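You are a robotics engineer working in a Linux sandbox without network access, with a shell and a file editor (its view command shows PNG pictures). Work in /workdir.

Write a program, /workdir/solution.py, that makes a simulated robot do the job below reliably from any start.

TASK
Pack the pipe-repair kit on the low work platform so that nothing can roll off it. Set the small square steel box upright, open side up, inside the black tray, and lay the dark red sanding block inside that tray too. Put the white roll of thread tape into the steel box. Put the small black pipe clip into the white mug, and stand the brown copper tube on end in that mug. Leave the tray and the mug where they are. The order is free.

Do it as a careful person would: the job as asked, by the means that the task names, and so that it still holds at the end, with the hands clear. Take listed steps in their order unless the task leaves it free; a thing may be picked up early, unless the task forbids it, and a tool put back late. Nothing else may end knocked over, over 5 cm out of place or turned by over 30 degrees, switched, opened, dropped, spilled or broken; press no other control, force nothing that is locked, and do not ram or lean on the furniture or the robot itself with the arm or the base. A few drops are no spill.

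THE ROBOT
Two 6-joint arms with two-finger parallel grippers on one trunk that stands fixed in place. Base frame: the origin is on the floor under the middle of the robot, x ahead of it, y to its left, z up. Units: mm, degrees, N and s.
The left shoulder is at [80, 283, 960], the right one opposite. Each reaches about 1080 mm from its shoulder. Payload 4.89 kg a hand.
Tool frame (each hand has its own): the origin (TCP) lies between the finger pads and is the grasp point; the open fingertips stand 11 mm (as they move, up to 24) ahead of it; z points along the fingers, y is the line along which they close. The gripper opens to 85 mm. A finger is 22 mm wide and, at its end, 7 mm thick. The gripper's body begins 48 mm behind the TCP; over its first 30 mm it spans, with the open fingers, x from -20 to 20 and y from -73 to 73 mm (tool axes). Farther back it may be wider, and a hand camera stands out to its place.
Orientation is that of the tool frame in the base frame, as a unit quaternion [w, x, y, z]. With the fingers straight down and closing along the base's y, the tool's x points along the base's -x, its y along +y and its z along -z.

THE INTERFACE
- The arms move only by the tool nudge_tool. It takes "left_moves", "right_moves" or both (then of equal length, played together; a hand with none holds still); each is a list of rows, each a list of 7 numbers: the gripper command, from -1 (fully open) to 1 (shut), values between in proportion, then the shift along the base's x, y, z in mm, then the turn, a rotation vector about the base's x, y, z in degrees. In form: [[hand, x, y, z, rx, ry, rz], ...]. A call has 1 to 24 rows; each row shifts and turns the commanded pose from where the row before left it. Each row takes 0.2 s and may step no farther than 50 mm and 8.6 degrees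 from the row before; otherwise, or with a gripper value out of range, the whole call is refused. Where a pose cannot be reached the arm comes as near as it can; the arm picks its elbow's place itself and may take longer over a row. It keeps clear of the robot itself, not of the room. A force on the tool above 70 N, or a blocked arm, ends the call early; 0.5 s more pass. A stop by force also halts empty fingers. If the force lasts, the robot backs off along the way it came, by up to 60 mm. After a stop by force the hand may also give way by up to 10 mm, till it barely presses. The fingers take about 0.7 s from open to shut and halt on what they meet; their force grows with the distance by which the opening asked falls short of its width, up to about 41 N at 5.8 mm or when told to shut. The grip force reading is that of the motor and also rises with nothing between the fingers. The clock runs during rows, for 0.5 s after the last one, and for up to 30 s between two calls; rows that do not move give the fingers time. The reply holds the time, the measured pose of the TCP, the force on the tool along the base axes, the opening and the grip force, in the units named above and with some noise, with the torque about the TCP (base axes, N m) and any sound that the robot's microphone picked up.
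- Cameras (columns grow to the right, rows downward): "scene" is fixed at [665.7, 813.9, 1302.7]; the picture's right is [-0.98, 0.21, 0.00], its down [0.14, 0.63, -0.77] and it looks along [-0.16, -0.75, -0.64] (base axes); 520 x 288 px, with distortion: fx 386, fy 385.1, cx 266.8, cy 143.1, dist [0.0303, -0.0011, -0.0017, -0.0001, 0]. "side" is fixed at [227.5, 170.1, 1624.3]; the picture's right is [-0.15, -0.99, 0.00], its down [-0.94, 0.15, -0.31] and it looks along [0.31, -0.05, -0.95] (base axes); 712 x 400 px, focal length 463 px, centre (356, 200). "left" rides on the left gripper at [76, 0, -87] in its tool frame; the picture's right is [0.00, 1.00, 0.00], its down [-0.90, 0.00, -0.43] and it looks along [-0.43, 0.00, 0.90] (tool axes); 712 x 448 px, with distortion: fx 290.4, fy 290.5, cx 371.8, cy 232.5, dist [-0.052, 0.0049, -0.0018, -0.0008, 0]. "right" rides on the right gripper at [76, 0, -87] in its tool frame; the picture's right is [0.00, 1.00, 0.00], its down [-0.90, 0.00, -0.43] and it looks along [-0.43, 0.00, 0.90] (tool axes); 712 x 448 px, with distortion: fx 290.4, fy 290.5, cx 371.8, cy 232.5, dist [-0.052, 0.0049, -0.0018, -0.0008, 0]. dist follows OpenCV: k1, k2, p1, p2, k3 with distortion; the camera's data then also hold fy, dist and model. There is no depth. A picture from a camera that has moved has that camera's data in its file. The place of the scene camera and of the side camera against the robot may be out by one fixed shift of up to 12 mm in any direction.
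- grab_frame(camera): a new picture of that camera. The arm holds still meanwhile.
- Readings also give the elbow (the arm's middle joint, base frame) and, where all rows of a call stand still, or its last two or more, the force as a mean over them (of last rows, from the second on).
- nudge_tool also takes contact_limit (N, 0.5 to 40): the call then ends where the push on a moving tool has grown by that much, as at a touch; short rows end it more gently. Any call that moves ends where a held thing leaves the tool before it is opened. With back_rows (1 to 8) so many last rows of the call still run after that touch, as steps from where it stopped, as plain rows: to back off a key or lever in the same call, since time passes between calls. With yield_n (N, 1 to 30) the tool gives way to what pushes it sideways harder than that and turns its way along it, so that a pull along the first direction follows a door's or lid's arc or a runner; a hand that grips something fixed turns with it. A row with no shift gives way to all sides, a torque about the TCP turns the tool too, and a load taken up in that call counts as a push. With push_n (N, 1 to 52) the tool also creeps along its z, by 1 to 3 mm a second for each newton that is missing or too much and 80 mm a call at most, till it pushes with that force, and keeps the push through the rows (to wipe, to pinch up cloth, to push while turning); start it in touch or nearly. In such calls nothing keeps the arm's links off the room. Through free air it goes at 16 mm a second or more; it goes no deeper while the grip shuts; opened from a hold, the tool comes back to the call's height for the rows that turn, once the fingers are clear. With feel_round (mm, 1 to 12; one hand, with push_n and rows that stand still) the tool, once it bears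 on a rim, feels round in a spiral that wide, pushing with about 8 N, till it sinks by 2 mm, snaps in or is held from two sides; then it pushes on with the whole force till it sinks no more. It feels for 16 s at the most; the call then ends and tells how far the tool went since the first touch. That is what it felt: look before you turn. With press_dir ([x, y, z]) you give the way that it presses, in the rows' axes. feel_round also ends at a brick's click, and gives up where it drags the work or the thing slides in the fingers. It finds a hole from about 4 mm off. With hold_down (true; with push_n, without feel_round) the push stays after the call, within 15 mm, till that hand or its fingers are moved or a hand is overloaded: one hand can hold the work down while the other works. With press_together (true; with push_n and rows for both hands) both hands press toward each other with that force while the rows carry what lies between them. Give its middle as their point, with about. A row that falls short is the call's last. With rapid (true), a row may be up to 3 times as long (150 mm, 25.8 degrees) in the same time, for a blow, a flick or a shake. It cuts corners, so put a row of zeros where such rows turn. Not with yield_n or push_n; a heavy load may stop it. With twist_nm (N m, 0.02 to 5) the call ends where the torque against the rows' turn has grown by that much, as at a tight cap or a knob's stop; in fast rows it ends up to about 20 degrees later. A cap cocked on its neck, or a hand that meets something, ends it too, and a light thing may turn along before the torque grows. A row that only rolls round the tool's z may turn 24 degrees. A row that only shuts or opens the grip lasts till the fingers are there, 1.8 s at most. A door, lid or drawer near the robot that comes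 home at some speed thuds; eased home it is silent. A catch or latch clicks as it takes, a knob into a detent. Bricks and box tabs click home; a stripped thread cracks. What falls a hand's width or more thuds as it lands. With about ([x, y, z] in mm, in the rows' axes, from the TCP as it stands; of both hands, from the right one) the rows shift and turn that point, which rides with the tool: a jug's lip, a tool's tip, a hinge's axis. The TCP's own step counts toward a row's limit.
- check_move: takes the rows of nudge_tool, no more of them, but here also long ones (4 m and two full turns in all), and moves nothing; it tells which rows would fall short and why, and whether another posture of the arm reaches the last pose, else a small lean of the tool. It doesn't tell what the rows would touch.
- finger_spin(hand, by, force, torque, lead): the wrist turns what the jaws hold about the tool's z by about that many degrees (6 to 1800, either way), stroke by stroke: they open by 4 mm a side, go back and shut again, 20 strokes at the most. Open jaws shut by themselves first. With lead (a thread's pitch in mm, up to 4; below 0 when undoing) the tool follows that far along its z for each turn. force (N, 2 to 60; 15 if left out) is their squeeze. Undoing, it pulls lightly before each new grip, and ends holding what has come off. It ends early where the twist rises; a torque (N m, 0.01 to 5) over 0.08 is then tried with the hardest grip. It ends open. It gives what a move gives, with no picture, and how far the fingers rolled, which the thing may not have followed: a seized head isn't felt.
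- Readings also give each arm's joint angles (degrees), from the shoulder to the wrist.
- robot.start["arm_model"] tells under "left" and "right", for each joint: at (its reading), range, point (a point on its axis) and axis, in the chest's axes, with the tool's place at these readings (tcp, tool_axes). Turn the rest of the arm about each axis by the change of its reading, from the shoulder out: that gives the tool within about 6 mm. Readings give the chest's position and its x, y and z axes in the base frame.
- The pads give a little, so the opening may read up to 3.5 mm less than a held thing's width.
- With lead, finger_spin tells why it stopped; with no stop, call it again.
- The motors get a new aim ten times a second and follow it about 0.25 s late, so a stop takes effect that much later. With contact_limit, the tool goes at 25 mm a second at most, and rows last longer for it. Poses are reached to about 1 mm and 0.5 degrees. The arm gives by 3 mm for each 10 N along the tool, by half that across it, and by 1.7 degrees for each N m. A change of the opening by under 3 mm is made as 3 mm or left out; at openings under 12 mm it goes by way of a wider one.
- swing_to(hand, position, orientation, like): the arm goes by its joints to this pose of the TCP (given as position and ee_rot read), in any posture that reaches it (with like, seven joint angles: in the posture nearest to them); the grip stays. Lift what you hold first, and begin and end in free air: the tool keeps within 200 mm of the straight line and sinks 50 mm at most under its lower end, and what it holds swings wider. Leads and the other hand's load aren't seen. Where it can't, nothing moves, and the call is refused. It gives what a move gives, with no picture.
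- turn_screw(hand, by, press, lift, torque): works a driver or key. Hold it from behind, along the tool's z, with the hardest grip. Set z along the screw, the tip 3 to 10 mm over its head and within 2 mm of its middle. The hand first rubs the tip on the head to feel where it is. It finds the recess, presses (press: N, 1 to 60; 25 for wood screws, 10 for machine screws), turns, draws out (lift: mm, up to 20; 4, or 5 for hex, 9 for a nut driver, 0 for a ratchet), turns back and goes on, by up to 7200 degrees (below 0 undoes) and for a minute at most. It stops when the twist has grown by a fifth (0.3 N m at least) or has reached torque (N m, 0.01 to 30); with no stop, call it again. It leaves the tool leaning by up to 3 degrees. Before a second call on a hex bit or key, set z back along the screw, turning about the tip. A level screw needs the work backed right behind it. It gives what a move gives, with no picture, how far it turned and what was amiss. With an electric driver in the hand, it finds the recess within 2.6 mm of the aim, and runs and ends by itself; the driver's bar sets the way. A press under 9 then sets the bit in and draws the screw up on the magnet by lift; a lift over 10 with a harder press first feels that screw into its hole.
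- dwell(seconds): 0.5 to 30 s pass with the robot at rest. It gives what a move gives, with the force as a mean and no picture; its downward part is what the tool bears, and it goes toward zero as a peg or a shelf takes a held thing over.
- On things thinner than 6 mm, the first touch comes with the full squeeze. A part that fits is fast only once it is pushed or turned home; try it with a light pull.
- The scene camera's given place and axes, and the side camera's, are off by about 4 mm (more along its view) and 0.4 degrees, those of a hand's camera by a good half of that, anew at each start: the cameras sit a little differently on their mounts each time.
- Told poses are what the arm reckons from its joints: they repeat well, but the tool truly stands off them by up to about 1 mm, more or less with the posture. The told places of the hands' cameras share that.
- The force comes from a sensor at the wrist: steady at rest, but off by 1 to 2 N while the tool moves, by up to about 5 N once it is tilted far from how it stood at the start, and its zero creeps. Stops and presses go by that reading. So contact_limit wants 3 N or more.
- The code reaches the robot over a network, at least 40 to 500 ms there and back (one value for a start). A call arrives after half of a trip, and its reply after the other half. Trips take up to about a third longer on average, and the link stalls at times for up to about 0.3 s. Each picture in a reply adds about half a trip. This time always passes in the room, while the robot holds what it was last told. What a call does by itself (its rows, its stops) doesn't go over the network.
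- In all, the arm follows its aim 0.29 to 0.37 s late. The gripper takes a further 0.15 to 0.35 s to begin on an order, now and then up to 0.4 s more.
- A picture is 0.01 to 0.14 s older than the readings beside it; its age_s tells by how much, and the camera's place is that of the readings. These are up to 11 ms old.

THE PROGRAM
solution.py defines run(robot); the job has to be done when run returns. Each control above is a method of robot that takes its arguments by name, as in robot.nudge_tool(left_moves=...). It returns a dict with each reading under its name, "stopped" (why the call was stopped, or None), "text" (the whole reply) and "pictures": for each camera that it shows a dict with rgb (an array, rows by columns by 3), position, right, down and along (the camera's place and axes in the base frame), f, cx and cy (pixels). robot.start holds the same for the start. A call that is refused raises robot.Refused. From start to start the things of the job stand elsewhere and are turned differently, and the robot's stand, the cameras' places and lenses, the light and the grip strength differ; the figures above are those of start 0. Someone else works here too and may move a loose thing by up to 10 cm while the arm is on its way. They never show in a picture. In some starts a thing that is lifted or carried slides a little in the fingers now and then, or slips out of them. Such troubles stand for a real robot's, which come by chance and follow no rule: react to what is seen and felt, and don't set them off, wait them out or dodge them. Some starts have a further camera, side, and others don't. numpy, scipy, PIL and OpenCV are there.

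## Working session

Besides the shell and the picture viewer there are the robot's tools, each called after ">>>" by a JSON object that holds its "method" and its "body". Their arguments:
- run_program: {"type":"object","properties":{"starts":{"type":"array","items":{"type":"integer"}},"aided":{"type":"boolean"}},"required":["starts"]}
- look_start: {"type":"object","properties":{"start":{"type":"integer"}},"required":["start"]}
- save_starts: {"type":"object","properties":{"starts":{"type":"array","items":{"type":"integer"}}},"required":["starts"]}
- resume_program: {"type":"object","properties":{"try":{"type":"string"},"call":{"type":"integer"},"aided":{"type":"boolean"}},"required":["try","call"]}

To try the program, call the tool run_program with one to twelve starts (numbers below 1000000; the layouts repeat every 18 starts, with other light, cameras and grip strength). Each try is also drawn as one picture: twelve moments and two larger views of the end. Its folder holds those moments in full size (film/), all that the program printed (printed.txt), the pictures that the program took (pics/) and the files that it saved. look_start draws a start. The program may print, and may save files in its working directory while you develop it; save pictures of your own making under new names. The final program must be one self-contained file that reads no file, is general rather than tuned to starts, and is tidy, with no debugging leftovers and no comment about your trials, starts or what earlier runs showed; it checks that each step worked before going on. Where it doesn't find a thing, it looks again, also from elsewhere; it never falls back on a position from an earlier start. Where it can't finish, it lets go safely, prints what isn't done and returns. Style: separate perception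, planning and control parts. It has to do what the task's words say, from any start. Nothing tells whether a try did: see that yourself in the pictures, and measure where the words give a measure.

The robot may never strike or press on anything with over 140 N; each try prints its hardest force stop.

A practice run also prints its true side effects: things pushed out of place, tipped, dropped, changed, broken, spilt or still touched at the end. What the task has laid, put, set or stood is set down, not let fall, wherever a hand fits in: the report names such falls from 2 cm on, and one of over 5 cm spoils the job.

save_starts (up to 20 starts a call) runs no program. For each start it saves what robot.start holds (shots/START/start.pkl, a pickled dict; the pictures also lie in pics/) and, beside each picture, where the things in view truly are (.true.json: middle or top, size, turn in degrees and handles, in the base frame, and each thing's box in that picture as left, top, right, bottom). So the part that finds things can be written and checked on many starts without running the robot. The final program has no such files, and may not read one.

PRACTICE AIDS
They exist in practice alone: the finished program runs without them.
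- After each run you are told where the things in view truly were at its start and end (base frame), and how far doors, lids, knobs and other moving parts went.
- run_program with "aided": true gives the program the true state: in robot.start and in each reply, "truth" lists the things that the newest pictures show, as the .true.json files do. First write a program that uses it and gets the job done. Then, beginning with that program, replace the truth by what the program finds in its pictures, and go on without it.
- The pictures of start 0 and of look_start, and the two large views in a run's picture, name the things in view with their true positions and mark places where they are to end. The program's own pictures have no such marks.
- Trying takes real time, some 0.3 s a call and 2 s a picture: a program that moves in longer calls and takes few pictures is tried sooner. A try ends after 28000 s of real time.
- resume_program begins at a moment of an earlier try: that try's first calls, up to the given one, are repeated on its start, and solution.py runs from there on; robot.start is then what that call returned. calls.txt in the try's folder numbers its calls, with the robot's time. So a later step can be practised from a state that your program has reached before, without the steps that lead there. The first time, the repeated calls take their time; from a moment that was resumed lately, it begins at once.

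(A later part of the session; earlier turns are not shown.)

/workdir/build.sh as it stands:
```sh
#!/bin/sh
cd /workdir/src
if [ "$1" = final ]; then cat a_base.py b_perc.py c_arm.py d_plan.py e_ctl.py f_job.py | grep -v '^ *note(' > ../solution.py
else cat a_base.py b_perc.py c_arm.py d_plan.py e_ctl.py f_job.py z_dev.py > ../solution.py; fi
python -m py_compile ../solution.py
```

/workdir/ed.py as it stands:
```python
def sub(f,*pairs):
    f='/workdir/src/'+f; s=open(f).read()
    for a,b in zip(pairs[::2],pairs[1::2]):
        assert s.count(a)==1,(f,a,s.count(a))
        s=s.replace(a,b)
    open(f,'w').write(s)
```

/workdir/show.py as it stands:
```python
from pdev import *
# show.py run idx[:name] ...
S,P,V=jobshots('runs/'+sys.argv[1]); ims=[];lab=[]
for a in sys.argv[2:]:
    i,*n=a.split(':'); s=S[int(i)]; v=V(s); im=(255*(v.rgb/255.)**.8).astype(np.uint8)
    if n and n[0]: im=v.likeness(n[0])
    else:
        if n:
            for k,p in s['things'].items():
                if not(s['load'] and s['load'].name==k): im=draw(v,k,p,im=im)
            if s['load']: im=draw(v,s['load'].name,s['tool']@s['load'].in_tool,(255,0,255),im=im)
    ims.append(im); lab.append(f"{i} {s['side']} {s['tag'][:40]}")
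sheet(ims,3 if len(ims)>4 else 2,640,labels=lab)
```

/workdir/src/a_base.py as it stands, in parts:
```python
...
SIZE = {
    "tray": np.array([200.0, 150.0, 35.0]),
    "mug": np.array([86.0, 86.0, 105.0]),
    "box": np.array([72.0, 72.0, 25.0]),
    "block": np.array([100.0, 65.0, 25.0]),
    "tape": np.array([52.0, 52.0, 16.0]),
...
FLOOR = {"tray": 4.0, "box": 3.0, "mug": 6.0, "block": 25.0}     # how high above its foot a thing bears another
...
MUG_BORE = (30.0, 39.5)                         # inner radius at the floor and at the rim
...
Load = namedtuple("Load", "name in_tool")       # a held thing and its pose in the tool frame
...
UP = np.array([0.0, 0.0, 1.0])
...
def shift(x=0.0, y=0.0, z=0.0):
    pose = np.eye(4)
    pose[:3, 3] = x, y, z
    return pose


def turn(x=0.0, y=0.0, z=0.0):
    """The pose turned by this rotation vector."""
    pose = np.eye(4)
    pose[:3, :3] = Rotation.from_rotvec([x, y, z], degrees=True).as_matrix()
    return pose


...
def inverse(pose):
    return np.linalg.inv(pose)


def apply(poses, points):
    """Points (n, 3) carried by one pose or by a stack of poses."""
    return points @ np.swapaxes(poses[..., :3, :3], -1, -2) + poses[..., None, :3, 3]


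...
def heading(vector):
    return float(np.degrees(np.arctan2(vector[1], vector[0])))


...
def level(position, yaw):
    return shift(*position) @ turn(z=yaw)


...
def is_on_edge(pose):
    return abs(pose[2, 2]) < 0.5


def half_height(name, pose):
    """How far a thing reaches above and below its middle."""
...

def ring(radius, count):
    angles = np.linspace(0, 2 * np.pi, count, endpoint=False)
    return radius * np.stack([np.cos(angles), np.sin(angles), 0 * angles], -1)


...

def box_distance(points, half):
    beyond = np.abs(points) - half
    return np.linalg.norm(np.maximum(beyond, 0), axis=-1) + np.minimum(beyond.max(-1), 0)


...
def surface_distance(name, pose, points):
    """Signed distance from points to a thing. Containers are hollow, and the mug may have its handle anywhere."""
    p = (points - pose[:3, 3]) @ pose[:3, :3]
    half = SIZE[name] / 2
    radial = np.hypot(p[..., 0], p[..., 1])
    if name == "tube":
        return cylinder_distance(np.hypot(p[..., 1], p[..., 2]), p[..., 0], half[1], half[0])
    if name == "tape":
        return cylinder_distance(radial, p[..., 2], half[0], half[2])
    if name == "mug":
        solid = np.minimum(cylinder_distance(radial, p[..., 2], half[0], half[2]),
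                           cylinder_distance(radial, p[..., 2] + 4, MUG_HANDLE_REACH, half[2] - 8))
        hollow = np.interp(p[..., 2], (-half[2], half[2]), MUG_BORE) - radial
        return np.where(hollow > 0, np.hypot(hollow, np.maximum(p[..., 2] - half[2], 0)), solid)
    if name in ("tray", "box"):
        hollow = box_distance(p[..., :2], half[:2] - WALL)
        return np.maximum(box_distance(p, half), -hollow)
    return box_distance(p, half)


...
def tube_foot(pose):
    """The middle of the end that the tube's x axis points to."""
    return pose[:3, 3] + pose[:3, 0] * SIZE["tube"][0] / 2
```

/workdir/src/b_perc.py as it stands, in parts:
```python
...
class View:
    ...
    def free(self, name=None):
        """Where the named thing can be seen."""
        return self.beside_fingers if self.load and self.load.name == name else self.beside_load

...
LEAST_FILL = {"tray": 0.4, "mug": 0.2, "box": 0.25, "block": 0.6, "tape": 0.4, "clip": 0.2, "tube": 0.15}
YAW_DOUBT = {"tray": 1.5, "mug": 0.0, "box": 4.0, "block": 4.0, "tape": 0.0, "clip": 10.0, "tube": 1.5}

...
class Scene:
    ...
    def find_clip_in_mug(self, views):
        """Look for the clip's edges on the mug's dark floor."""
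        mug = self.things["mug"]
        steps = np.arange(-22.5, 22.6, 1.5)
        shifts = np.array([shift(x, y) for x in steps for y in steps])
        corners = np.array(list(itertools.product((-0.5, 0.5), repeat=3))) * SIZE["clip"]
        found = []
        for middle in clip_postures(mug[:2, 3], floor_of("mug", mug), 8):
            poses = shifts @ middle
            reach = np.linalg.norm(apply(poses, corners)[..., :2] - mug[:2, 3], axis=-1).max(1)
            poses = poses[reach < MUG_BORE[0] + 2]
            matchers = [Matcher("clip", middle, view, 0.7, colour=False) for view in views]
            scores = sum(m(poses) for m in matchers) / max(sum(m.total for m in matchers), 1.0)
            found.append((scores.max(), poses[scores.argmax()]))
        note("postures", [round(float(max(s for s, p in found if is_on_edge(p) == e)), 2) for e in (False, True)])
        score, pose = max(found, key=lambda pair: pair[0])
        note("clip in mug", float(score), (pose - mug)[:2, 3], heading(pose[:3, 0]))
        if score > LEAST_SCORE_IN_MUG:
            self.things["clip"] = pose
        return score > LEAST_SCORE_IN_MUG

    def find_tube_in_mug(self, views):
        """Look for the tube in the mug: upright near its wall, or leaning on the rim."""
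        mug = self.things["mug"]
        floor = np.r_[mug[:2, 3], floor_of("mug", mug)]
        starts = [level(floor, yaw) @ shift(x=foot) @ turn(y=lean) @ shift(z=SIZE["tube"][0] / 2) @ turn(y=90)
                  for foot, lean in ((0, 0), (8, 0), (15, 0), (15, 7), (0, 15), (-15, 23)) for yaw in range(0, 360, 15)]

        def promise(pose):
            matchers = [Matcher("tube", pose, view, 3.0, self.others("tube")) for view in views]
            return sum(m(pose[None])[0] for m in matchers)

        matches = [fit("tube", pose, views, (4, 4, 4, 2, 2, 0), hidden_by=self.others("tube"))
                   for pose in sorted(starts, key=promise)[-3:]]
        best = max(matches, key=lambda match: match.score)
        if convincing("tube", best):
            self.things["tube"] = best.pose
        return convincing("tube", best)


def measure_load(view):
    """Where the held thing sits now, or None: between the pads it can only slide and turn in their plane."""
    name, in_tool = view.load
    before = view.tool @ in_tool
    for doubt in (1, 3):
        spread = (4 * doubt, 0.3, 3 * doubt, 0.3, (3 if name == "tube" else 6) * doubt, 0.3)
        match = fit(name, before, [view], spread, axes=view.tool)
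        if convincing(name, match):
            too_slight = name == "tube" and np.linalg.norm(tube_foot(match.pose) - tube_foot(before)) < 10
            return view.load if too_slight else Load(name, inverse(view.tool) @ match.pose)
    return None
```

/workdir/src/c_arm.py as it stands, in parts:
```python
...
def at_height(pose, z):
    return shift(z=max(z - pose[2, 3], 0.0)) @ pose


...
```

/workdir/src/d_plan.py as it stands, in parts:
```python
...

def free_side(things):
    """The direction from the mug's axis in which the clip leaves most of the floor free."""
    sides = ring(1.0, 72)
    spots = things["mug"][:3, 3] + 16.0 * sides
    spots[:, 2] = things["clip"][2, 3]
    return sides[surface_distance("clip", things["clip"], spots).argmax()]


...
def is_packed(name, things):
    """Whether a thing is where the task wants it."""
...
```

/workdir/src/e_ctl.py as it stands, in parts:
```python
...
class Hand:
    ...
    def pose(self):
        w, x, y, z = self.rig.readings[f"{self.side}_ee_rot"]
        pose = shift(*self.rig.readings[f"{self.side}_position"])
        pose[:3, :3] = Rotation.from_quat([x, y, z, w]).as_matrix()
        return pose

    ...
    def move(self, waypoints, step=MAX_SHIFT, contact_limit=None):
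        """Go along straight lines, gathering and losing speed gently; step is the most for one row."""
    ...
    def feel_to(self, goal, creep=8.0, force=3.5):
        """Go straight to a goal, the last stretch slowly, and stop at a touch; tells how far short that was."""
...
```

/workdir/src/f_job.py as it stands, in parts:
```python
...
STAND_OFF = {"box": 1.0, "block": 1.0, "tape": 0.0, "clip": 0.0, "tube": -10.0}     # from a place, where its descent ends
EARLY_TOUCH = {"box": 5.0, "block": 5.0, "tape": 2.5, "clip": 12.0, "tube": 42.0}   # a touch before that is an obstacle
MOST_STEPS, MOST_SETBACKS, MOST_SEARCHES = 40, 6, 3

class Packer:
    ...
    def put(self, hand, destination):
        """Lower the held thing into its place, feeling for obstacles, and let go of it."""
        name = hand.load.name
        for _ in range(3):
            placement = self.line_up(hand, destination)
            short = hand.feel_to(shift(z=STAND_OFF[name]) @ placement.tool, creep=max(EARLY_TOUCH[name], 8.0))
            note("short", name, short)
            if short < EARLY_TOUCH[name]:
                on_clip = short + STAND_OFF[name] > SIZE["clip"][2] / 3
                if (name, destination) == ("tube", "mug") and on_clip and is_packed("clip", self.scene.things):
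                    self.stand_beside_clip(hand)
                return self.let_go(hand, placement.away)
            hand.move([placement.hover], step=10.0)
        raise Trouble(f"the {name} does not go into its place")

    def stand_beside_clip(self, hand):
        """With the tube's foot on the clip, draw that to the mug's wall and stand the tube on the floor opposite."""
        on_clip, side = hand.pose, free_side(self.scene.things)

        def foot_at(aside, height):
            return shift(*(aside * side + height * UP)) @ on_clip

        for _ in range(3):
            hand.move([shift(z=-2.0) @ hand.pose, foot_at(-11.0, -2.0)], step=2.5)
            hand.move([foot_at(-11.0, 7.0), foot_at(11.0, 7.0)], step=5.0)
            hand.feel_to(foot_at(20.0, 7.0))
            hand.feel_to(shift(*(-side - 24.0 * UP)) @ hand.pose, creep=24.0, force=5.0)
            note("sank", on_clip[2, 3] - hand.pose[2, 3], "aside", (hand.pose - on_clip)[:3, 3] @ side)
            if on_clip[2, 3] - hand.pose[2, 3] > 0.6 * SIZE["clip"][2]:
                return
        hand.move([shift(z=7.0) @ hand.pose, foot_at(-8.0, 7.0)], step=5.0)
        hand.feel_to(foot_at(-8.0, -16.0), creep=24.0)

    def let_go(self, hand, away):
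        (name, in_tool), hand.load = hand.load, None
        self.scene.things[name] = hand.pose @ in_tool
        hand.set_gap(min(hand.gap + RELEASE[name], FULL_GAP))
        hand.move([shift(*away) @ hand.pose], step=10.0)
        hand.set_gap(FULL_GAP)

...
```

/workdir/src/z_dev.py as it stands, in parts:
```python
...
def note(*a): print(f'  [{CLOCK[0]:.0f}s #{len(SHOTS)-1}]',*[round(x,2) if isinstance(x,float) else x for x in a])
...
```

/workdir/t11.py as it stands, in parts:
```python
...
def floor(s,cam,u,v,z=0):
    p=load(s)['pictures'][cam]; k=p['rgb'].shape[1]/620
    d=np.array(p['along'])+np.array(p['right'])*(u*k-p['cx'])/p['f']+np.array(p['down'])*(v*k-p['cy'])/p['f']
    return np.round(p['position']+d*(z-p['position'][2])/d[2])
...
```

```bash
cd /workdir && grep -h -E 'measure_load (tube|clip|tape|block)' runs/016_*/printed.txt | cut -c1-200; export OMP_NUM_THREADS=1; python show.py 016_start2 49: 50: 51: 21: 22: 23:
```

```text
  [122s #21] fit measure_load tape 1v s0.72 f0.55 seen0.83 at [ 879.2 -121.4  625.3] moved [ 0.6 -0.4 -0.1] tilt 0 err [-0.8 -0.4 -0.7] yaw -0 truetilt 0
  [125s #22] fit measure_load tape 1v s0.80 f0.68 seen0.83 at [641.6 107.2 652.7] moved [-0.7  0.1  0.3] tilt 1 err [-0.4 -0.8 -0.3] yaw -0 truetilt 1
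  [127s #23] fit measure_load tape 1v s0.91 f0.78 seen0.83 at [642.  107.7 616.6] moved [ 0.   0.  -0.3] tilt 0 err [-1.  -0.3 -0.4] yaw 0 truetilt 0
  [167s #31] fit measure_load block 1v s0.60 f1.00 seen0.59 at [739.5  45.7 632.1] moved [-0.   0.2  1.2] tilt 0 err [-1.5 -1.3 -0.9] yaw -0 truetilt 1
  [169s #32] fit measure_load block 1v s0.62 f1.00 seen0.61 at [587.1 174.2 634. ] moved [ 1.6  1.5 -2.6] tilt 3 err [ 0.1  0.2 -0. ] yaw 0 truetilt 1
  [214s #40] fit measure_load clip 1v s0.37 f0.48 seen0.80 at [864.6 -39.1 624.1] moved [-0.1  1.8 -0.8] tilt 2 err [-0.4 -1.1 -1.9] yaw -1 truetilt 1
  [218s #41] fit measure_load clip 1v s0.25 f0.53 seen0.78 at [452.5 231.4 711.7] moved [-0.5  0.5  0.3] tilt 1 err [-0.5 -0.6 -1.3] yaw -1 truetilt 1
  [262s #49] fit measure_load tube 1v s0.60 f0.92 seen0.54 at [ 796.6 -203.1  632.5] moved [ 0.1 -0.8  0.2] tilt 1 err [-1.4 -1.1 -1.5] yaw -1 truetilt 0
  [266s #50] fit measure_load tube 1v s0.60 f0.95 seen0.52 at [448.3 241.8 821.6] moved [-0.1 -0.5 -2.5] tilt 89 err [-1.7 -0.2 -1.4] yaw 77 truetilt 90
  [116s #20] fit measure_load tape 1v s0.80 f0.76 seen0.81 at [ 692.  -141.5  625.8] moved [-0.3  0.1 -0.8] tilt 0 err [-1.   1.5 -1.2] yaw -0 truetilt 1
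  [119s #21] fit measure_load tape 1v s0.84 f0.77 seen0.81 at [665.9 157.  650.8] moved [-0.1  0.4 -0.4] tilt 1 err [-1.1  1.  -1.2] yaw -0 truetilt 0
  [121s #22] fit measure_load tape 1v s0.86 f0.78 seen0.82 at [665.7 155.3 615.8] moved [-0.3 -0.2  0.3] tilt 1 err [-1.3  1.3 -1.2] yaw 0 truetilt 2
  [161s #30] fit measure_load block 1v s0.52 f0.83 seen0.63 at [811.1 -76.6 630.3] moved [0.7 1.  0.5] tilt 1 err [-1.9  1.4 -1.7] yaw 0 truetilt 0
  [165s #31] fit measure_load block 1v s0.51 f0.84 seen0.61 at [634.  236.7 637.5] moved [-0.  -0.3  0.6] tilt 1 err [-2.   0.7 -0.5] yaw -0 truetilt 2
  [209s #39] fit measure_load clip 1v s0.33 f0.13 seen0.79 at [ 919.2 -131.9  622.9] moved [ 0.9  2.4 -1.1] tilt 2 err [-0.8  2.1 -1.1] yaw 0 truetilt 0
  [209s #39] fit measure_load clip 1v s0.06 f0.02 seen1.00 at [ 908.7 -153.9  609.2] moved [ -9.6 -19.6 -14.8] tilt 22 err [-11.3 -19.9 -14.8] yaw 0 truetilt 0
  [213s #40] fit measure_load clip 1v s0.32 f0.69 seen0.80 at [467.  296.2 702.9] moved [-0.3  0.3 -3.4] tilt 2 err [-1.  -1.8 -0.1] yaw -0 truetilt 3
  [465s #85] fit measure_load tube 1v s0.59 f0.93 seen0.54 at [ 795.5 -186.5  629.7] moved [-0.7 -0.1 -1.6] tilt 0 err [-2.5  1.5 -1.3] yaw -1 truetilt 1
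  [469s #86] fit measure_load tube 1v s0.68 f0.82 seen0.52 at [466.4 307.4 821.3] moved [ 0.4 -0.6 -1. ] tilt 89 err [ 0.4 -0.6  0.3] yaw 58 truetilt 90
  [118s #20] fit measure_load tape 1v s0.82 f0.71 seen0.82 at [709.6 -14.5 627.5] moved [ 0.   0.1 -0.2] tilt 0 err [-0.4  0.5 -0.5] yaw -0 truetilt 1
  [121s #21] fit measure_load tape 1v s0.71 f0.70 seen0.82 at [649.5  68.6 654.2] moved [-0.3  0.  -0.3] tilt 0 err [-0.5  0.6  0.2] yaw -0 truetilt 1
  [124s #22] fit measure_load tape 1v s0.85 f0.73 seen0.82 at [647.9  67.7 618.7] moved [-0.2 -0.   0.7] tilt 0 err [-1.1  0.7  0.7] yaw 0 truetilt 0
  [178s #30] fit measure_load clip 1v s0.49 f0.84 seen0.79 at [ 816.7 -202.1  624.7] moved [ 1.9  0.9 -2.1] tilt 0 err [ 0.7  0.9 -2.3] yaw -0 truetilt 1
  [182s #31] fit measure_load clip 1v s0.47 f0.64 seen0.81 at [479.9 196.1 707. ] moved [ 1.4  2.2 -2.8] tilt 4 err [ 0.9  3.1 -5. ] yaw -0 truetilt 1
  [186s #32] fit measure_load clip 1v s0.41 f0.67 seen0.81 at [491.2 215.3 696.8] moved [ 0.4  0.6 -0.8] tilt 38 err [ 0.2  0.3 -6.2] yaw -1 truetilt 41
  [278s #50] fit measure_load block 1v s0.76 f1.00 seen0.79 at [794.6 -75.1 631.3] moved [-0.3 -1.   0.5] tilt 1 err [-0.4 -1.1 -0.7] yaw 0 truetilt 1
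  [281s #51] fit measure_load block 1v s0.82 f1.00 seen0.77 at [596.7 136.2 638.2] moved [0.5 0.2 1.1] tilt 1 err [-1.3 -0.8  0.2] yaw 0 truetilt 0
  [330s #59] fit measure_load tube 1v s0.66 f0.86 seen0.54 at [ 896.  -201.   631.4] moved [ 0.6 -0.2  0.6] tilt 0 err [0.  0.  0.4] yaw 0 truetilt 1
  [334s #60] fit measure_load tube 1v s0.66 f0.76 seen0.52 at [488.7 203.5 821.3] moved [ 1.9 -0.9 -2.9] tilt 90 err [ 1.7 -0.5 -2.7] yaw -50 truetilt 90
```

View /workdir/view/a.jpg

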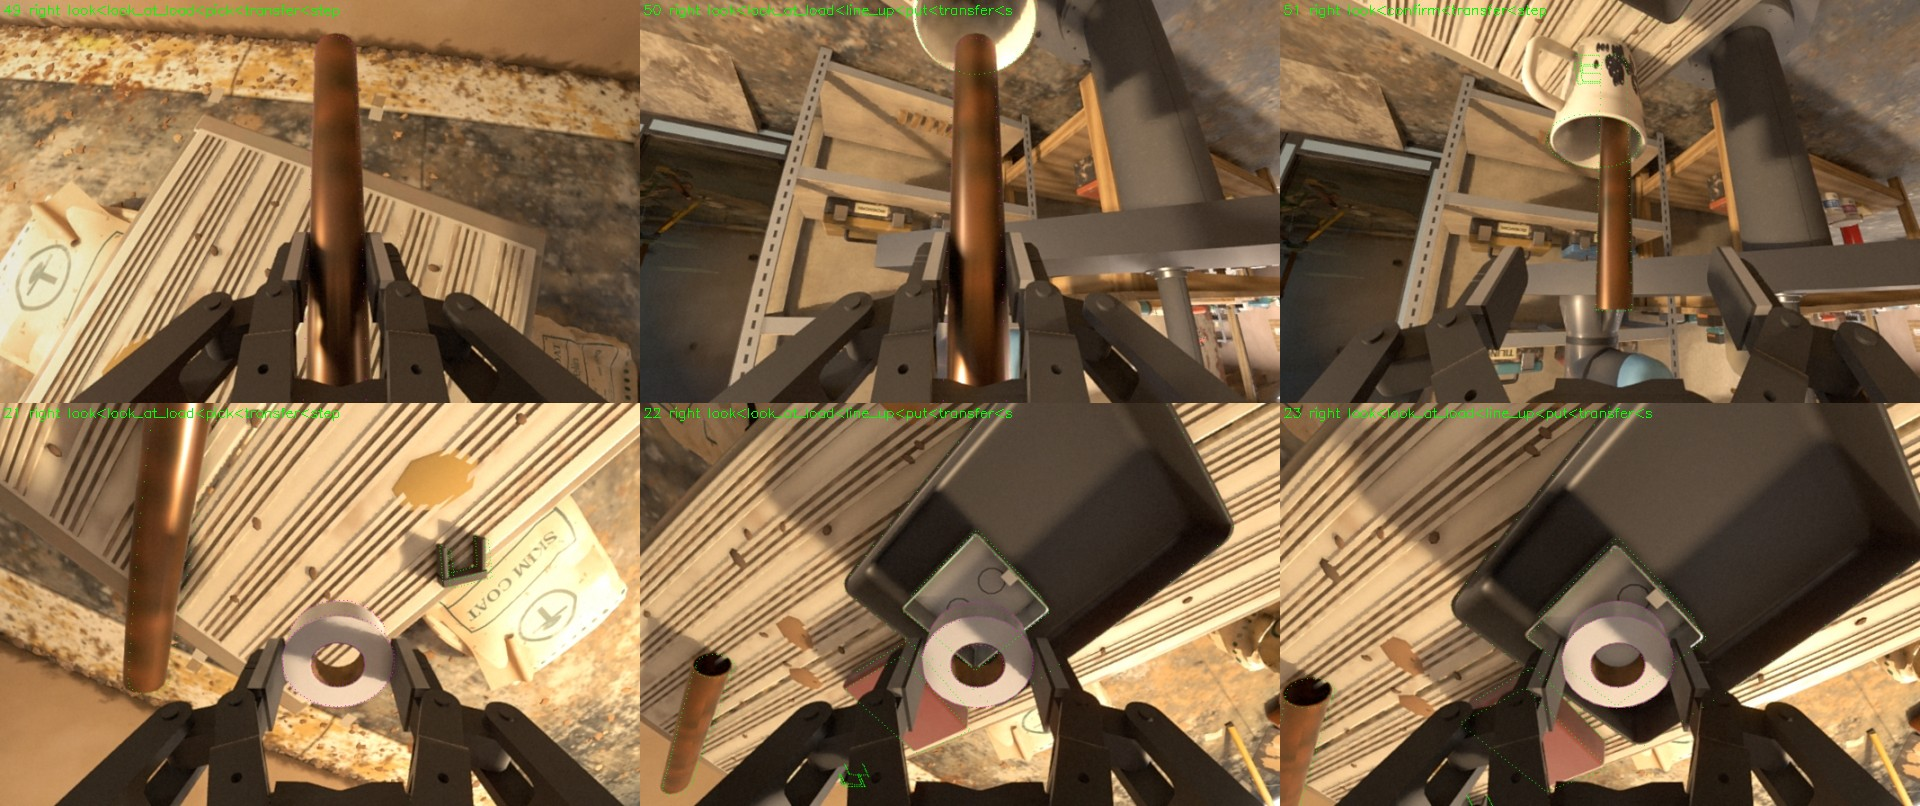

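```bash
cd /workdir && export OMP_NUM_THREADS=1 && python - <<'E'
from ed import sub
sub('b_perc.py','''        note("postures", [round(float(max(s for s, p in found if is_on_edge(p) == e)), 2) for e in (False, True)])
''','',
'''note("clip in mug", float(score), (pose - mug)[:2, 3], heading(pose[:3, 0]))''','''note("clip in mug", float(score), (pose - mug)[:2, 3], heading(pose[:3, 0]), "on edge" * int(is_on_edge(pose)))''',
'''        starts = [level(floor, yaw) @ shift(x=foot) @ turn(y=lean) @ shift(z=SIZE["tube"][0] / 2) @ turn(y=90)
                  for foot, lean in ((0, 0), (8, 0), (15, 0), (15, 7), (0, 15), (-15, 23)) for yaw in range(0, 360, 15)]
''','''        stances = ((0, 0, 0), (8, 12, 0), (15, 0, 0), (15, 0, 7), (0, 0, 15), (-15, 0, 23), (0, 22, 23))
        starts = [level(floor, yaw) @ shift(aside, 0, above) @ turn(y=lean) @ shift(z=SIZE["tube"][0] / 2) @ turn(y=90)
                  for aside, above, lean in stances for yaw in range(0, 360, 15)]
''',
'''            too_slight = name == "tube" and np.linalg.norm(tube_foot(match.pose) - tube_foot(before)) < 10
            return view.load if too_slight else Load(name, inverse(view.tool) @ match.pose)
''','''            slide = np.linalg.norm(apply(match.pose - before, corners_of(name)), axis=-1).max()
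            return Load(name, inverse(view.tool) @ match.pose) if slide > LEAST_SLIDE.get(name, 0.0) else view.load
''',
'''        corners = np.array(list(itertools.product((-0.5, 0.5), repeat=3))) * SIZE["clip"]
''','',
'''apply(poses, corners)[..., :2]''','''apply(poses, corners_of("clip"))[..., :2]''',
'''YAW_DOUBT = {''','''LEAST_SLIDE = {"tube": 7.0, "clip": 4.5}        # what one picture can tell from its own error
YAW_DOUBT = {''')
sub('a_base.py','''def box_distance(points, half):''','''def corners_of(name):
    return np.array(list(itertools.product((-0.5, 0.5), repeat=3))) * SIZE[name]


def box_distance(points, half):''')
sub('d_plan.py','''def free_side(things):
    """The direction from the mug's axis in which the clip leaves most of the floor free."""
    sides = ring(1.0, 72)
    spots = things["mug"][:3, 3] + 16.0 * sides
    spots[:, 2] = things["clip"][2, 3]
    return sides[surface_distance("clip", things["clip"], spots).argmax()]
''','''def free_side(mug, clip):
    """The direction from the mug's axis in which the clip leaves most of the floor free."""
    sides = ring(1.0, 72)
    spots = np.r_[mug[:2, 3], clip[2, 3]] + (MUG_BORE[0] - SIZE["tube"][1] / 2) * sides
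    return sides[surface_distance("clip", clip, spots).argmax()]
''')
sub('f_job.py','''                on_clip = short + STAND_OFF[name] > SIZE["clip"][2] / 3
                if (name, destination) == ("tube", "mug") and on_clip and is_packed("clip", self.scene.things):
                    self.stand_beside_clip(hand)
''','''                if (name, destination) == ("tube", "mug") and short + STAND_OFF[name] > SIZE["clip"][2] / 3:
                    self.stand_beside_clip(hand)
''',
'''        on_clip, side = hand.pose, free_side(self.scene.things)

        def foot_at(aside, height):
            return shift(*(aside * side + height * UP)) @ on_clip

        for _ in range(3):
            hand.move([shift(z=-2.0) @ hand.pose, foot_at(-11.0, -2.0)], step=2.5)
            hand.move([foot_at(-11.0, 7.0), foot_at(11.0, 7.0)], step=5.0)
            hand.feel_to(foot_at(20.0, 7.0))
            hand.feel_to(shift(*(-side - 24.0 * UP)) @ hand.pose, creep=24.0, force=5.0)
            note("sank", on_clip[2, 3] - hand.pose[2, 3], "aside", (hand.pose - on_clip)[:3, 3] @ side)
            if on_clip[2, 3] - hand.pose[2, 3] > 0.6 * SIZE["clip"][2]:
                return
        hand.move([shift(z=7.0) @ hand.pose, foot_at(-8.0, 7.0)], step=5.0)
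        hand.feel_to(foot_at(-8.0, -16.0), creep=24.0)
''','''        things = self.scene.things
        clip = things["clip"] if is_packed("clip", things) else things["mug"]
        side, clip_height = free_side(things["mug"], clip), 2 * half_height("clip", clip)
        on_floor = shift(z=-clip_height) @ hand.pose

        def foot_at(aside, height):
            return shift(*(aside * side + height * UP)) @ on_floor

        def foot_height():
            return hand.pose[2, 3] - on_floor[2, 3]

        for _ in range(MOST_STROKES):
            height = foot_height()
            hand.move([shift(z=-2.0) @ hand.pose, foot_at(-11.0, height - 2)], step=2.5)
            hand.move([foot_at(-11.0, height + 7), foot_at(11.0, height + 7)], step=5.0)
            hand.feel_to(foot_at(bore_radius(height + 7) - SIZE["tube"][1] / 2 + 2.5, height + 7))
            drop = height + 15
            narrowing = bore_radius(drop) - MUG_BORE[0]
            hand.feel_to(shift(*(-narrowing * side / 2 - drop * UP)) @ hand.pose, creep=drop, force=5.0)
            note("sank to", foot_height(), "from", clip_height, "aside", (hand.pose - on_floor)[:3, 3] @ side)
            if foot_height() < 0.45 * SIZE["clip"][2]:
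                return
        height = foot_height() + 7
        hand.move([shift(z=7.0) @ hand.pose, foot_at(-8.0, height)], step=5.0)
        hand.feel_to(foot_at(-8.0, -8.0), creep=height + 8)
''','"tube": 42.0}','"tube": 60.0}',
'MOST_STEPS, MOST_SETBACKS, MOST_SEARCHES = 40, 6, 3','MOST_STEPS, MOST_SETBACKS, MOST_SEARCHES, MOST_STROKES = 40, 6, 3, 4')
sub('a_base.py','''def ring(radius, count):''','''def bore_radius(height):
    """The mug's inner radius at a height above its floor."""
    return np.interp(height, (0.0, SIZE["mug"][2] - FLOOR["mug"]), MUG_BORE)


def ring(radius, count):''',
'''hollow = np.interp(p[..., 2], (-half[2], half[2]), MUG_BORE) - radial''','''hollow = bore_radius(p[..., 2] + half[2] - FLOOR["mug"]) - radial''')
E
./build.sh
```

```text
(no output)
```

```bash
cd /workdir && export OMP_NUM_THREADS=1 && python - <<'E'
from ed import sub
s=open('src/f_job.py').read()
a=s.index('        things = self.scene.things\n        clip = things["clip"]'); b=s.index('    def let_go')
s=s[:a]+'''        things = self.scene.things
        clip = things["clip"] if is_packed("clip", things) else things["mug"]
        side, clip_height = free_side(things["mug"], clip), 2 * half_height("clip", clip)
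        on_floor, above = shift(z=-clip_height) @ hand.pose, clip_height + 7.0
        at_wall = bore_radius(above) - SIZE["tube"][1] / 2 + 2.5

        def moved(pose, aside, up):
            return shift(*(aside * side + up * UP)) @ pose

        for _ in range(MOST_STROKES):
            hand.move([moved(hand.pose, 0.0, -2.0), moved(hand.pose, -12.0, -2.0)], step=2.5)
            hand.move([at_height(hand.pose, on_floor[2, 3] + above), moved(on_floor, 11.0, above)], step=5.0)
            hand.feel_to(moved(on_floor, at_wall, above))
            hand.feel_to(moved(hand.pose, -0.06 * above, -above - 8.0), creep=above + 8.0, force=5.0)
            note("sank to", hand.pose[2, 3] - on_floor[2, 3], "from", clip_height, "aside", (hand.pose - on_floor)[:3, 3] @ side)
            if hand.pose[2, 3] - on_floor[2, 3] < 0.45 * SIZE["clip"][2]:
                return
        hand.move([at_height(hand.pose, on_floor[2, 3] + above), moved(on_floor, -8.0, above)], step=5.0)
        hand.feel_to(moved(on_floor, -8.0, -8.0), creep=above + 8.0)

'''+s[b:]
open('src/f_job.py','w').write(s)
E
./build.sh
```

```text
(no output)
```

>>> {"method": "run_program", "body": {"starts": [6,7,9,11], "aided": true}}

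```text
start 6: the program ran to its end; ended at 305 s after 195 calls; force stops 0; side effects: none; picture: runs/017_start6/film.png
truly, at the start (base frame, mm): steel back box middle [535.0, -36.0, 581.0], turned 35.0 degrees; tray top [638.0, 178.0, 573.0], turned 39.0 degrees; abrasive block middle [715.0, 13.0, 581.0], turned -114.0 degrees; thread tape roll middle [659.0, -178.0, 577.0], turned -45.0 degrees; steel back box top [535.0, -36.0, 572.0], turned 35.0 degrees; 20 mm black clip middle [867.0, -125.0, 575.0], turned -169.0 degrees; site mug top [457.0, 264.0, 575.0], turned -169.0 degrees; tarnished copper pipe middle [763.0, -176.0, 582.0], turned -43.0 degrees; paperwork tray middle [638.0, 178.0, 586.0], turned 39.0 degrees
truly, at the end (base frame, mm): steel back box middle [594.0, 143.0, 586.0], turned 39.0 degrees; tray top [635.0, 176.0, 573.0], turned 38.0 degrees; abrasive block middle [670.0, 201.0, 586.0], turned -52.0 degrees; thread tape roll middle [594.0, 147.0, 586.0], turned -20.0 degrees; steel back box top [594.0, 143.0, 577.0], turned 39.0 degrees; 20 mm black clip middle [466.0, 269.0, 582.0], turned -148.0 degrees; site mug top [456.0, 263.0, 576.0], turned -170.0 degrees; tarnished copper pipe middle [443.0, 255.0, 697.0], turned 29.0 degrees
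5 truetilt 90
  [241s #49] fit track mug 1v s0.91 f0.38 seen0.43 at [458.8 265.3 621.3] moved [-0.1  1.   0. ] tilt 0 err [ 2.4  0.9 -1.7] yaw 0 truetilt 0
  [253s #49] STOP stopped in row 4 (right hand): the force on the tool changed by as much as was asked; the commanded pose now lies on the row's line, as far along as the tool go [[-0.2, 0.2, -0.7], [-1.1, 1.3, -1.9]]
  [253s #49] short tube 23.01
  [264s #49] STOP stopped in row 17 (right hand): the force on the tool changed by as much as was asked; the commanded pose now lies on the row's line, as far along as the tool g [[-0.2, 0.1, -0.5], [0.0, 0.4, -1.1]]
  [264s #49] sank to 0.8 from 12.0 aside 19.51
  [271s #50] fit find_tube_in_mug tube 1v s0.52 f1.00 seen0.65 at [456.7 275.5 695.9] moved [ 1.8 -3.2  1. ] tilt 89 err [13.7 20.5 -1.1] yaw 71 truetilt 90
  [271s #50] fit find_tube_in_mug tube 1v s0.52 f1.00 seen0.62 at [448.  260.4 694.4] moved [ 2.2  3.7 -0.4] tilt 90 err [ 5.   5.4 -2.6] yaw 21 truetilt 90
  [271s #50] fit find_tube_in_mug tube 1v s0.52 f1.00 seen0.65 at [457.5 276.8 696. ] moved [-1.4 -2.4  1.1] tilt 89 err [14.5 21.8 -1. ] yaw -87 truetilt 90
  [271s #50] packed tube True
  [294s #56] fit find mug 6v s0.65 f0.48 seen1.00 at [455.  262.  623.5] moved [0.3 1.4 0. ] tilt 0 err [-0.4 -1.   0.5] yaw 0 truetilt 0
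  [294s #56] look mug 0.71
  [294s #56] fit find tray 6v s0.65 f0.87 seen1.00 at [633.8 173.7 587.3] moved [ 2.2  1.5 -1.2] tilt 0 err [-1.2 -2.3  0.3] yaw 1 truetilt 1
  [294s #56] look tray 0.88
  [294s #56] fit find block 6v s0.59 f0.98 seen1.00 at [670.2 200.7 586.1] moved [ 1.7  0.3 -0.2] tilt 0 err [ 0.2 -0.3  0.1] yaw 0 truetilt 1
  [294s #56] look block 1.46
  [294s #56] fit find box 6v s0.75 f0.69 seen1.00 at [593.3 141.  588.9] moved [-0.8 -0.2  2.6] tilt 0 err [-0.7 -2.   2.9] yaw 1 truetilt 1
  [294s #56] look box 0.91
  [294s #56] fit find tape 6v s0.81 f0.91 seen1.00 at [593.7 145.6 586.3] moved [-0.3  0.3 -1.1] tilt 0 err [-0.3 -1.4  0.3] yaw -0 truetilt 1
  [294s #56] look tape 1.23
  [294s #56] fit find_tube_in_mug tube 6v s0.49 f0.26 seen1.00 at [442.8 254.9 697.3] moved [ 2.3 -3.3  0.3] tilt 89 err [-0.2 -0.1  0.3] yaw 0 truetilt 90
  [294s #56] fit find_tube_in_mug tube 6v s0.49 f0.27 seen1.00 at [443.1 254.5 696.1] moved [-1.3  3.1 -0.9] tilt 89 err [ 0.1 -0.5 -0.9] yaw 2 truetilt 90
  [294s #56] fit find_tube_in_mug tube 6v s0.50 f0.26 seen1.00 at [442.8 254.8 697.3] moved [0.8 0.2 0.3] tilt 89 err [-0.2 -0.2  0.3] yaw 4 truetilt 90
The kit is packed.

start 7: the program ran to its end; ended at 350 s after 195 calls; force stops 0; side effects: none; picture: runs/017_start7/film.png
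truly, at the start (base frame, mm): steel back box middle [794.0, -81.0, 581.0], turned 130.0 degrees; tray top [636.0, 123.0, 573.0], turned -133.0 degrees; abrasive block middle [757.0, 54.0, 581.0], turned -159.0 degrees; thread tape roll middle [871.0, -141.0, 577.0], turned -125.0 degrees; steel back box top [794.0, -81.0, 572.0], turned 130.0 degrees; 20 mm black clip middle [669.0, -137.0, 575.0], turned -163.0 degrees; site mug top [523.0, 277.0, 575.0], turned 153.0 degrees; tarnished copper pipe middle [800.0, -184.0, 582.0], turned -45.0 degrees; patterned mug middle [507.0, 286.0, 622.0], turned 153.0 degrees
truly, at the end (base frame, mm): steel back box middle [601.0, 85.0, 586.0], turned 137.0 degrees; tray top [635.0, 122.0, 574.0], turned -133.0 degrees; abrasive block middle [661.0, 150.0, 586.0], turned 137.0 degrees; thread tape roll middle [603.0, 84.0, 586.0], turned -92.0 degrees; steel back box top [601.0, 85.0, 577.0], turned 137.0 degrees; 20 mm black clip middle [531.0, 281.0, 582.0], turned -142.0 degrees; site mug top [522.0, 273.0, 576.0], turned 154.0 degrees; tarnished copper pipe middle [509.0, 266.0, 696.0], turned -148.0 degrees

  [279s #49] fit track mug 1v s1.06 f0.54 seen0.38 at [523.1 277.7 621.3] moved [-0.4  0.8  0. ] tilt 0 err [ 0.4 -0.3 -0.7] yaw -0 truetilt 0
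  [292s #49] STOP stopped in row 5 (right hand): the force on the tool changed by as much as was asked; the commanded pose now lies on the row's line, as far along as the tool go [[-0.5, 0.1, -1.4], [3.2, -0.7, -0.6]]
  [292s #49] short tube 22.09
  [304s #49] STOP stopped in row 17 (right hand): the force on the tool changed by as much as was asked; the commanded pose now lies on the row's line, as far along as the tool g [[-0.6, 0.2, -1.2], [3.8, -0.9, 2.1]]
  [304s #49] sank to 0.9 from 12.0 aside 19.98
  [312s #50] fit find_tube_in_mug tube 1v s0.49 f0.67 seen0.67 at [508.9 266.  696.3] moved [-4.  -0.3  1.5] tilt 89 err [-0.1 -0.   0.3] yaw -60 truetilt 90
  [312s #50] fit find_tube_in_mug tube 1v s0.49 f0.66 seen0.64 at [512.  263.2 696. ] moved [-4.  -0.6  1.2] tilt 90 err [ 3.  -2.8  0. ] yaw -18 truetilt 90
  [312s #50] fit find_tube_in_mug tube 1v s0.39 f0.93 seen0.68 at [493.1 278.3 696.6] moved [-0.8  1.5  2.7] tilt 85 err [-15.9  12.3   0.6] yaw -72 truetilt 90
  [312s #50] packed tube True
  [339s #56] fit find mug 6v s0.63 f0.51 seen1.00 at [520.7 273.1 623.2] moved [-0.6 -0.1 -0.3] tilt 0 err [-0.2 -1.1  0.2] yaw -0 truetilt 0
  [339s #56] look mug 0.65
  [339s #56] fit find tray 6v s0.75 f0.90 seen1.00 at [634.8 121.9 586.9] moved [ 1.8  0.1 -1.6] tilt 0 err [-1.2 -0.1 -0.1] yaw -0 truetilt 0
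  [339s #56] look tray 0.87
  [339s #56] fit find block 6v s0.66 f0.97 seen1.00 at [661.7 150.5 585.9] moved [0.8 1.1 0. ] tilt 0 err [ 0.7  0.5 -0.1] yaw -0 truetilt 0
  [339s #56] look block 1.64
  [339s #56] fit find box 6v s0.72 f0.65 seen1.00 at [600.3  84.3 586.6] moved [-0.8 -0.6  0.8] tilt 0 err [-0.7 -0.7  0.6] yaw 0 truetilt 0
  [339s #56] look box 0.98
  [339s #56] fit find tape 6v s0.82 f0.92 seen1.00 at [602.5  84.  585.3] moved [-0.8  0.7  0.2] tilt 0 err [-0.5 -0.  -0.7] yaw 0 truetilt 0
  [339s #56] look tape 1.25
  [339s #56] fit find_tube_in_mug tube 6v s0.38 f0.25 seen0.95 at [508.7 266.4 697.7] moved [ 2.5 -2.8  0.9] tilt 90 err [-0.3  0.4  1.7] yaw 88 truetilt 90
  [339s #56] fit find_tube_in_mug tube 6v s0.39 f0.26 seen0.94 at [508.9 266.  696.9] moved [-1.2  3.5  0.2] tilt 90 err [-0.1  0.   0.9] yaw -71 truetilt 90
  [339s #56] fit find_tube_in_mug tube 6v s0.39 f0.26 seen0.94 at [508.8 266.4 696.8] moved [1.1 0.8 0.1] tilt 90 err [-0.2  0.4  0.8] yaw -85 truetilt 90
The kit is packed.

start 9: the program ran to its end; ended at 488 s after 233 calls; force stops 0; side effects: none; picture: runs/017_start9/film.png
truly, at the start (base frame, mm): steel back box middle [665.0, -17.0, 581.0], turned -45.0 degrees; tray top [643.0, 179.0, 573.0], turned -45.0 degrees; abrasive block middle [814.0, 59.0, 581.0], turned -128.0 degrees; thread tape roll middle [774.0, -70.0, 577.0], turned -100.0 degrees; steel back box top [665.0, -17.0, 572.0], turned -45.0 degrees; 20 mm black clip middle [880.0, -28.0, 575.0], turned 52.0 degrees; site mug top [486.0, 337.0, 575.0], turned -131.0 degrees; tarnished copper pipe middle [905.0, -135.0, 582.0], turned 38.0 degrees; patterned mug middle [473.0, 324.0, 622.0], turned -131.0 degrees; paperwork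 tray middle [643.0, 179.0, 586.0], turned -45.0 degrees
truly, at the end (base frame, mm): steel back box middle [677.0, 141.0, 587.0], turned -46.0 degrees; tray top [643.0, 177.0, 575.0], turned -45.0 degrees; abrasive block middle [613.0, 208.0, 587.0], turned -135.0 degrees; thread tape roll middle [674.0, 141.0, 586.0], turned -88.0 degrees; steel back box top [677.0, 141.0, 577.0], turned -46.0 degrees; 20 mm black clip middle [490.0, 347.0, 583.0], turned 73.0 degrees; site mug top [486.0, 335.0, 577.0], turned -133.0 degrees; tarnished copper pipe middle [483.0, 321.0, 697.0], turned -150.0 degrees
 90
  [406s #60] fit track mug 1v s1.06 f0.34 seen0.37 at [483.3 337.3 621.9] moved [-1.9  0.1  0. ] tilt 0 err [-1.4 -0.  -0.1] yaw 0 truetilt 0
  [421s #60] STOP stopped in row 7 (right hand): the force on the tool changed by as much as was asked; the commanded pose now lies on the row's line, as far along as the tool go [[-0.1, -0.1, -0.3], [0.4, 1.0, 2.1]]
  [421s #60] short tube 19.37
  [434s #60] STOP stopped in row 17 (right hand): the force on the tool changed by as much as was asked; the commanded pose now lies on the row's line, as far along as the tool g [[-0.1, 0.2, -0.5], [0.9, 0.7, 1.8]]
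  [434s #60] sank to 1.2 from 12.0 aside 19.28
  [442s #61] fit find_tube_in_mug tube 1v s0.45 f0.87 seen0.66 at [494.8 335.2 696.3] moved [-5.4 -2.   0.8] tilt 89 err [11.8 14.2 -0.7] yaw 32 truetilt 89
  [442s #61] fit find_tube_in_mug tube 1v s0.54 f0.88 seen0.62 at [485.7 324.7 695.6] moved [0.6 2.5 0.1] tilt 90 err [ 2.7  3.7 -1.4] yaw -64 truetilt 89
  [442s #61] fit find_tube_in_mug tube 1v s0.44 f0.87 seen0.66 at [497.1 337.1 696.3] moved [-2.5 -4.   0.8] tilt 89 err [14.1 16.1 -0.7] yaw 29 truetilt 89
  [442s #61] packed tube True
  [474s #67] fit find mug 6v s0.64 f0.54 seen1.00 at [484.2 335.4 626. ] moved [-0.6 -0.8  1.5] tilt 0 err [-1.9  1.4  2. ] yaw 0 truetilt 1
  [474s #67] look mug 0.72
  [474s #67] fit find tray 6v s0.65 f0.91 seen1.00 at [641.3 175.7 588.5] moved [ 2.1  1.  -1. ] tilt 0 err [-1.7 -1.3  0.5] yaw -0 truetilt 1
  [474s #67] look tray 0.89
  [474s #67] fit find block 6v s0.45 f0.88 seen1.00 at [612.6 206.9 587.5] moved [ 1.4 -0.3 -0. ] tilt 0 err [-0.4 -1.1  0.5] yaw -1 truetilt 1
  [474s #67] look block 1.58
  [474s #67] fit find box 6v s0.59 f0.58 seen1.00 at [674.7 141.4 589.5] moved [-1.6  2.9  2. ] tilt 0 err [-2.3  0.4  2.5] yaw 0 truetilt 1
  [474s #67] look box 0.89
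  [474s #67] fit find tape 6v s0.53 f0.80 seen1.00 at [669.2 141.5 589.2] moved [-4.7  1.   1.2] tilt 0 err [-4.8  0.5  3.2] yaw 0 truetilt 1
  [474s #67] look tape 0.97
  [474s #67] fit find_tube_in_mug tube 6v s0.21 f0.27 seen1.00 at [471.1 344.4 699. ] moved [-2.5 -1.6 -0.5] tilt 88 err [-11.9  23.4   2. ] yaw 19 truetilt 89
  [474s #67] fit find_tube_in_mug tube 6v s0.39 f0.27 seen1.00 at [481.2 319.9 699.2] moved [-3.  -0.5 -0.3] tilt 89 err [-1.8 -1.1  2.2] yaw -21 truetilt 89
  [474s #67] fit find_tube_in_mug tube 6v s0.39 f0.29 seen0.95 at [480.8 319.8 699.2] moved [ 0.5 -1.1 -0.3] tilt 89 err [-2.2 -1.2  2.2] yaw -19 truetilt 89
The kit is packed.

start 11: the program ran to its end; ended at 313 s after 198 calls; force stops 0; side effects: none; picture: runs/017_start11/film.png
truly, at the start (base frame, mm): steel back box middle [637.0, -1.0, 581.0], turned -45.0 degrees; tray top [710.0, 212.0, 573.0], turned -114.0 degrees; abrasive block middle [812.0, 57.0, 581.0], turned 178.0 degrees; thread tape roll middle [711.0, -47.0, 577.0], turned -124.0 degrees; steel back box top [637.0, -1.0, 572.0], turned -45.0 degrees; 20 mm black clip middle [953.0, -148.0, 575.0], turned -18.0 degrees; site mug top [529.0, 321.0, 575.0], turned 26.0 degrees; tarnished copper pipe middle [883.0, -64.0, 582.0], turned 32.0 degrees; patterned mug middle [546.0, 329.0, 622.0], turned 26.0 degrees; paperwork tray middle [710.0, 212.0, 586.0], turned -114.0 degrees
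truly, at the end (base frame, mm): steel back box middle [691.0, 165.0, 586.0], turned -24.0 degrees; tray top [709.0, 211.0, 573.0], turned -114.0 degrees; abrasive block middle [723.0, 241.0, 585.0], turned 156.0 degrees; thread tape roll middle [696.0, 162.0, 585.0], turned -110.0 degrees; steel back box top [691.0, 165.0, 576.0], turned -24.0 degrees; 20 mm black clip middle [535.0, 324.0, 581.0], turned 28.0 degrees; site mug top [524.0, 318.0, 575.0], turned 27.0 degrees; tarnished copper pipe middle [512.0, 310.0, 695.0], turned -150.0 degrees
  [248s #49] fit track mug 1v s0.85 f0.74 seen0.40 at [528.4 320.3 621.6] moved [ 0.4 -1.2  0. ] tilt 0 err [-0.7 -0.9 -0.4] yaw -0 truetilt 0
  [260s #49] STOP stopped in row 6 (right hand): the force on the tool changed by as much as was asked; the commanded pose now lies on the row's line, as far along as the tool go [[-0.2, -0.9, 0.3], [0.4, -2.0, 1.1]]
  [260s #49] short tube 20.91
  [271s #49] STOP stopped in row 17 (right hand): the force on the tool changed by as much as was asked; the commanded pose now lies on the row's line, as far along as the tool g [[-0.1, -1.2, 0.0], [2.2, -0.8, 1.2]]
  [271s #49] sank to 0.3 from 12.0 aside 18.94
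  [278s #50] fit find_tube_in_mug tube 1v s0.43 f0.80 seen0.65 at [523.5 319.  695.3] moved [-4.5 -2.5  0.2] tilt 90 err [11.5  9.   0.3] yaw -23 truetilt 90
  [278s #50] fit find_tube_in_mug tube 1v s0.43 f0.80 seen0.65 at [523.5 319.  695.3] moved [-4.5 -2.5  0.2] tilt 90 err [11.5  9.   0.3] yaw -23 truetilt 90
  [278s #50] fit find_tube_in_mug tube 1v s0.42 f0.82 seen0.70 at [538.5 329.5 696. ] moved [-0.1 -2.7  0.9] tilt 90 err [26.5 19.5  1. ] yaw -35 truetilt 90
  [278s #50] packed tube True
  [301s #56] fit find mug 6v s0.64 f0.49 seen1.00 at [522.9 316.8 623.8] moved [-0.3  0.3 -0.7] tilt 0 err [-2.3 -1.1  1.8] yaw -0 truetilt 0
  [301s #56] look mug 0.69
  [301s #56] fit find tray 6v s0.56 f0.79 seen1.00 at [706.6 209.2 588.7] moved [ 1.7  1.5 -0.8] tilt 0 err [-2.4 -1.8  2.7] yaw -0 truetilt 0
  [301s #56] look tray 1.0
  [301s #56] fit find block 6v s0.53 f0.95 seen1.00 at [722.9 240.2 587.6] moved [ 1.9  0.2 -0.1] tilt 0 err [-0.1 -0.8  2.6] yaw 0 truetilt 0
  [301s #56] look block 1.57
  [301s #56] fit find box 6v s0.71 f0.61 seen1.00 at [689.8 163.8 588.9] moved [ 0.3 -2.7  1.2] tilt 0 err [-1.2 -1.2  2.9] yaw 0 truetilt 0
  [301s #56] look box 1.25
  [301s #56] fit find tape 6v s0.82 f0.90 seen1.00 at [694.4 160.2 586.8] moved [-1.5 -0.2 -0.6] tilt 0 err [-1.6 -1.8  1.8] yaw -0 truetilt 0
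  [301s #56] look tape 1.17
  [301s #56] fit find_tube_in_mug tube 6v s0.47 f0.36 seen0.88 at [510.8 310.9 695.3] moved [ 2.4 -2.1 -2. ] tilt 89 err [-1.2  0.9  0.3] yaw 88 truetilt 90
  [301s #56] fit find_tube_in_mug tube 6v s0.47 f0.36 seen0.88 at [511.3 309.2 695.6] moved [-1.1  3.  -1.7] tilt 90 err [-0.7 -0.8  0.6] yaw -21 truetilt 90
  [301s #56] fit find_tube_in_mug tube 6v s0.48 f0.36 seen0.88 at [511.  310.4 695.4] moved [ 1.   1.  -1.9] tilt 89 err [-1.   0.4  0.4] yaw -86 truetilt 90
The kit is packed.
```

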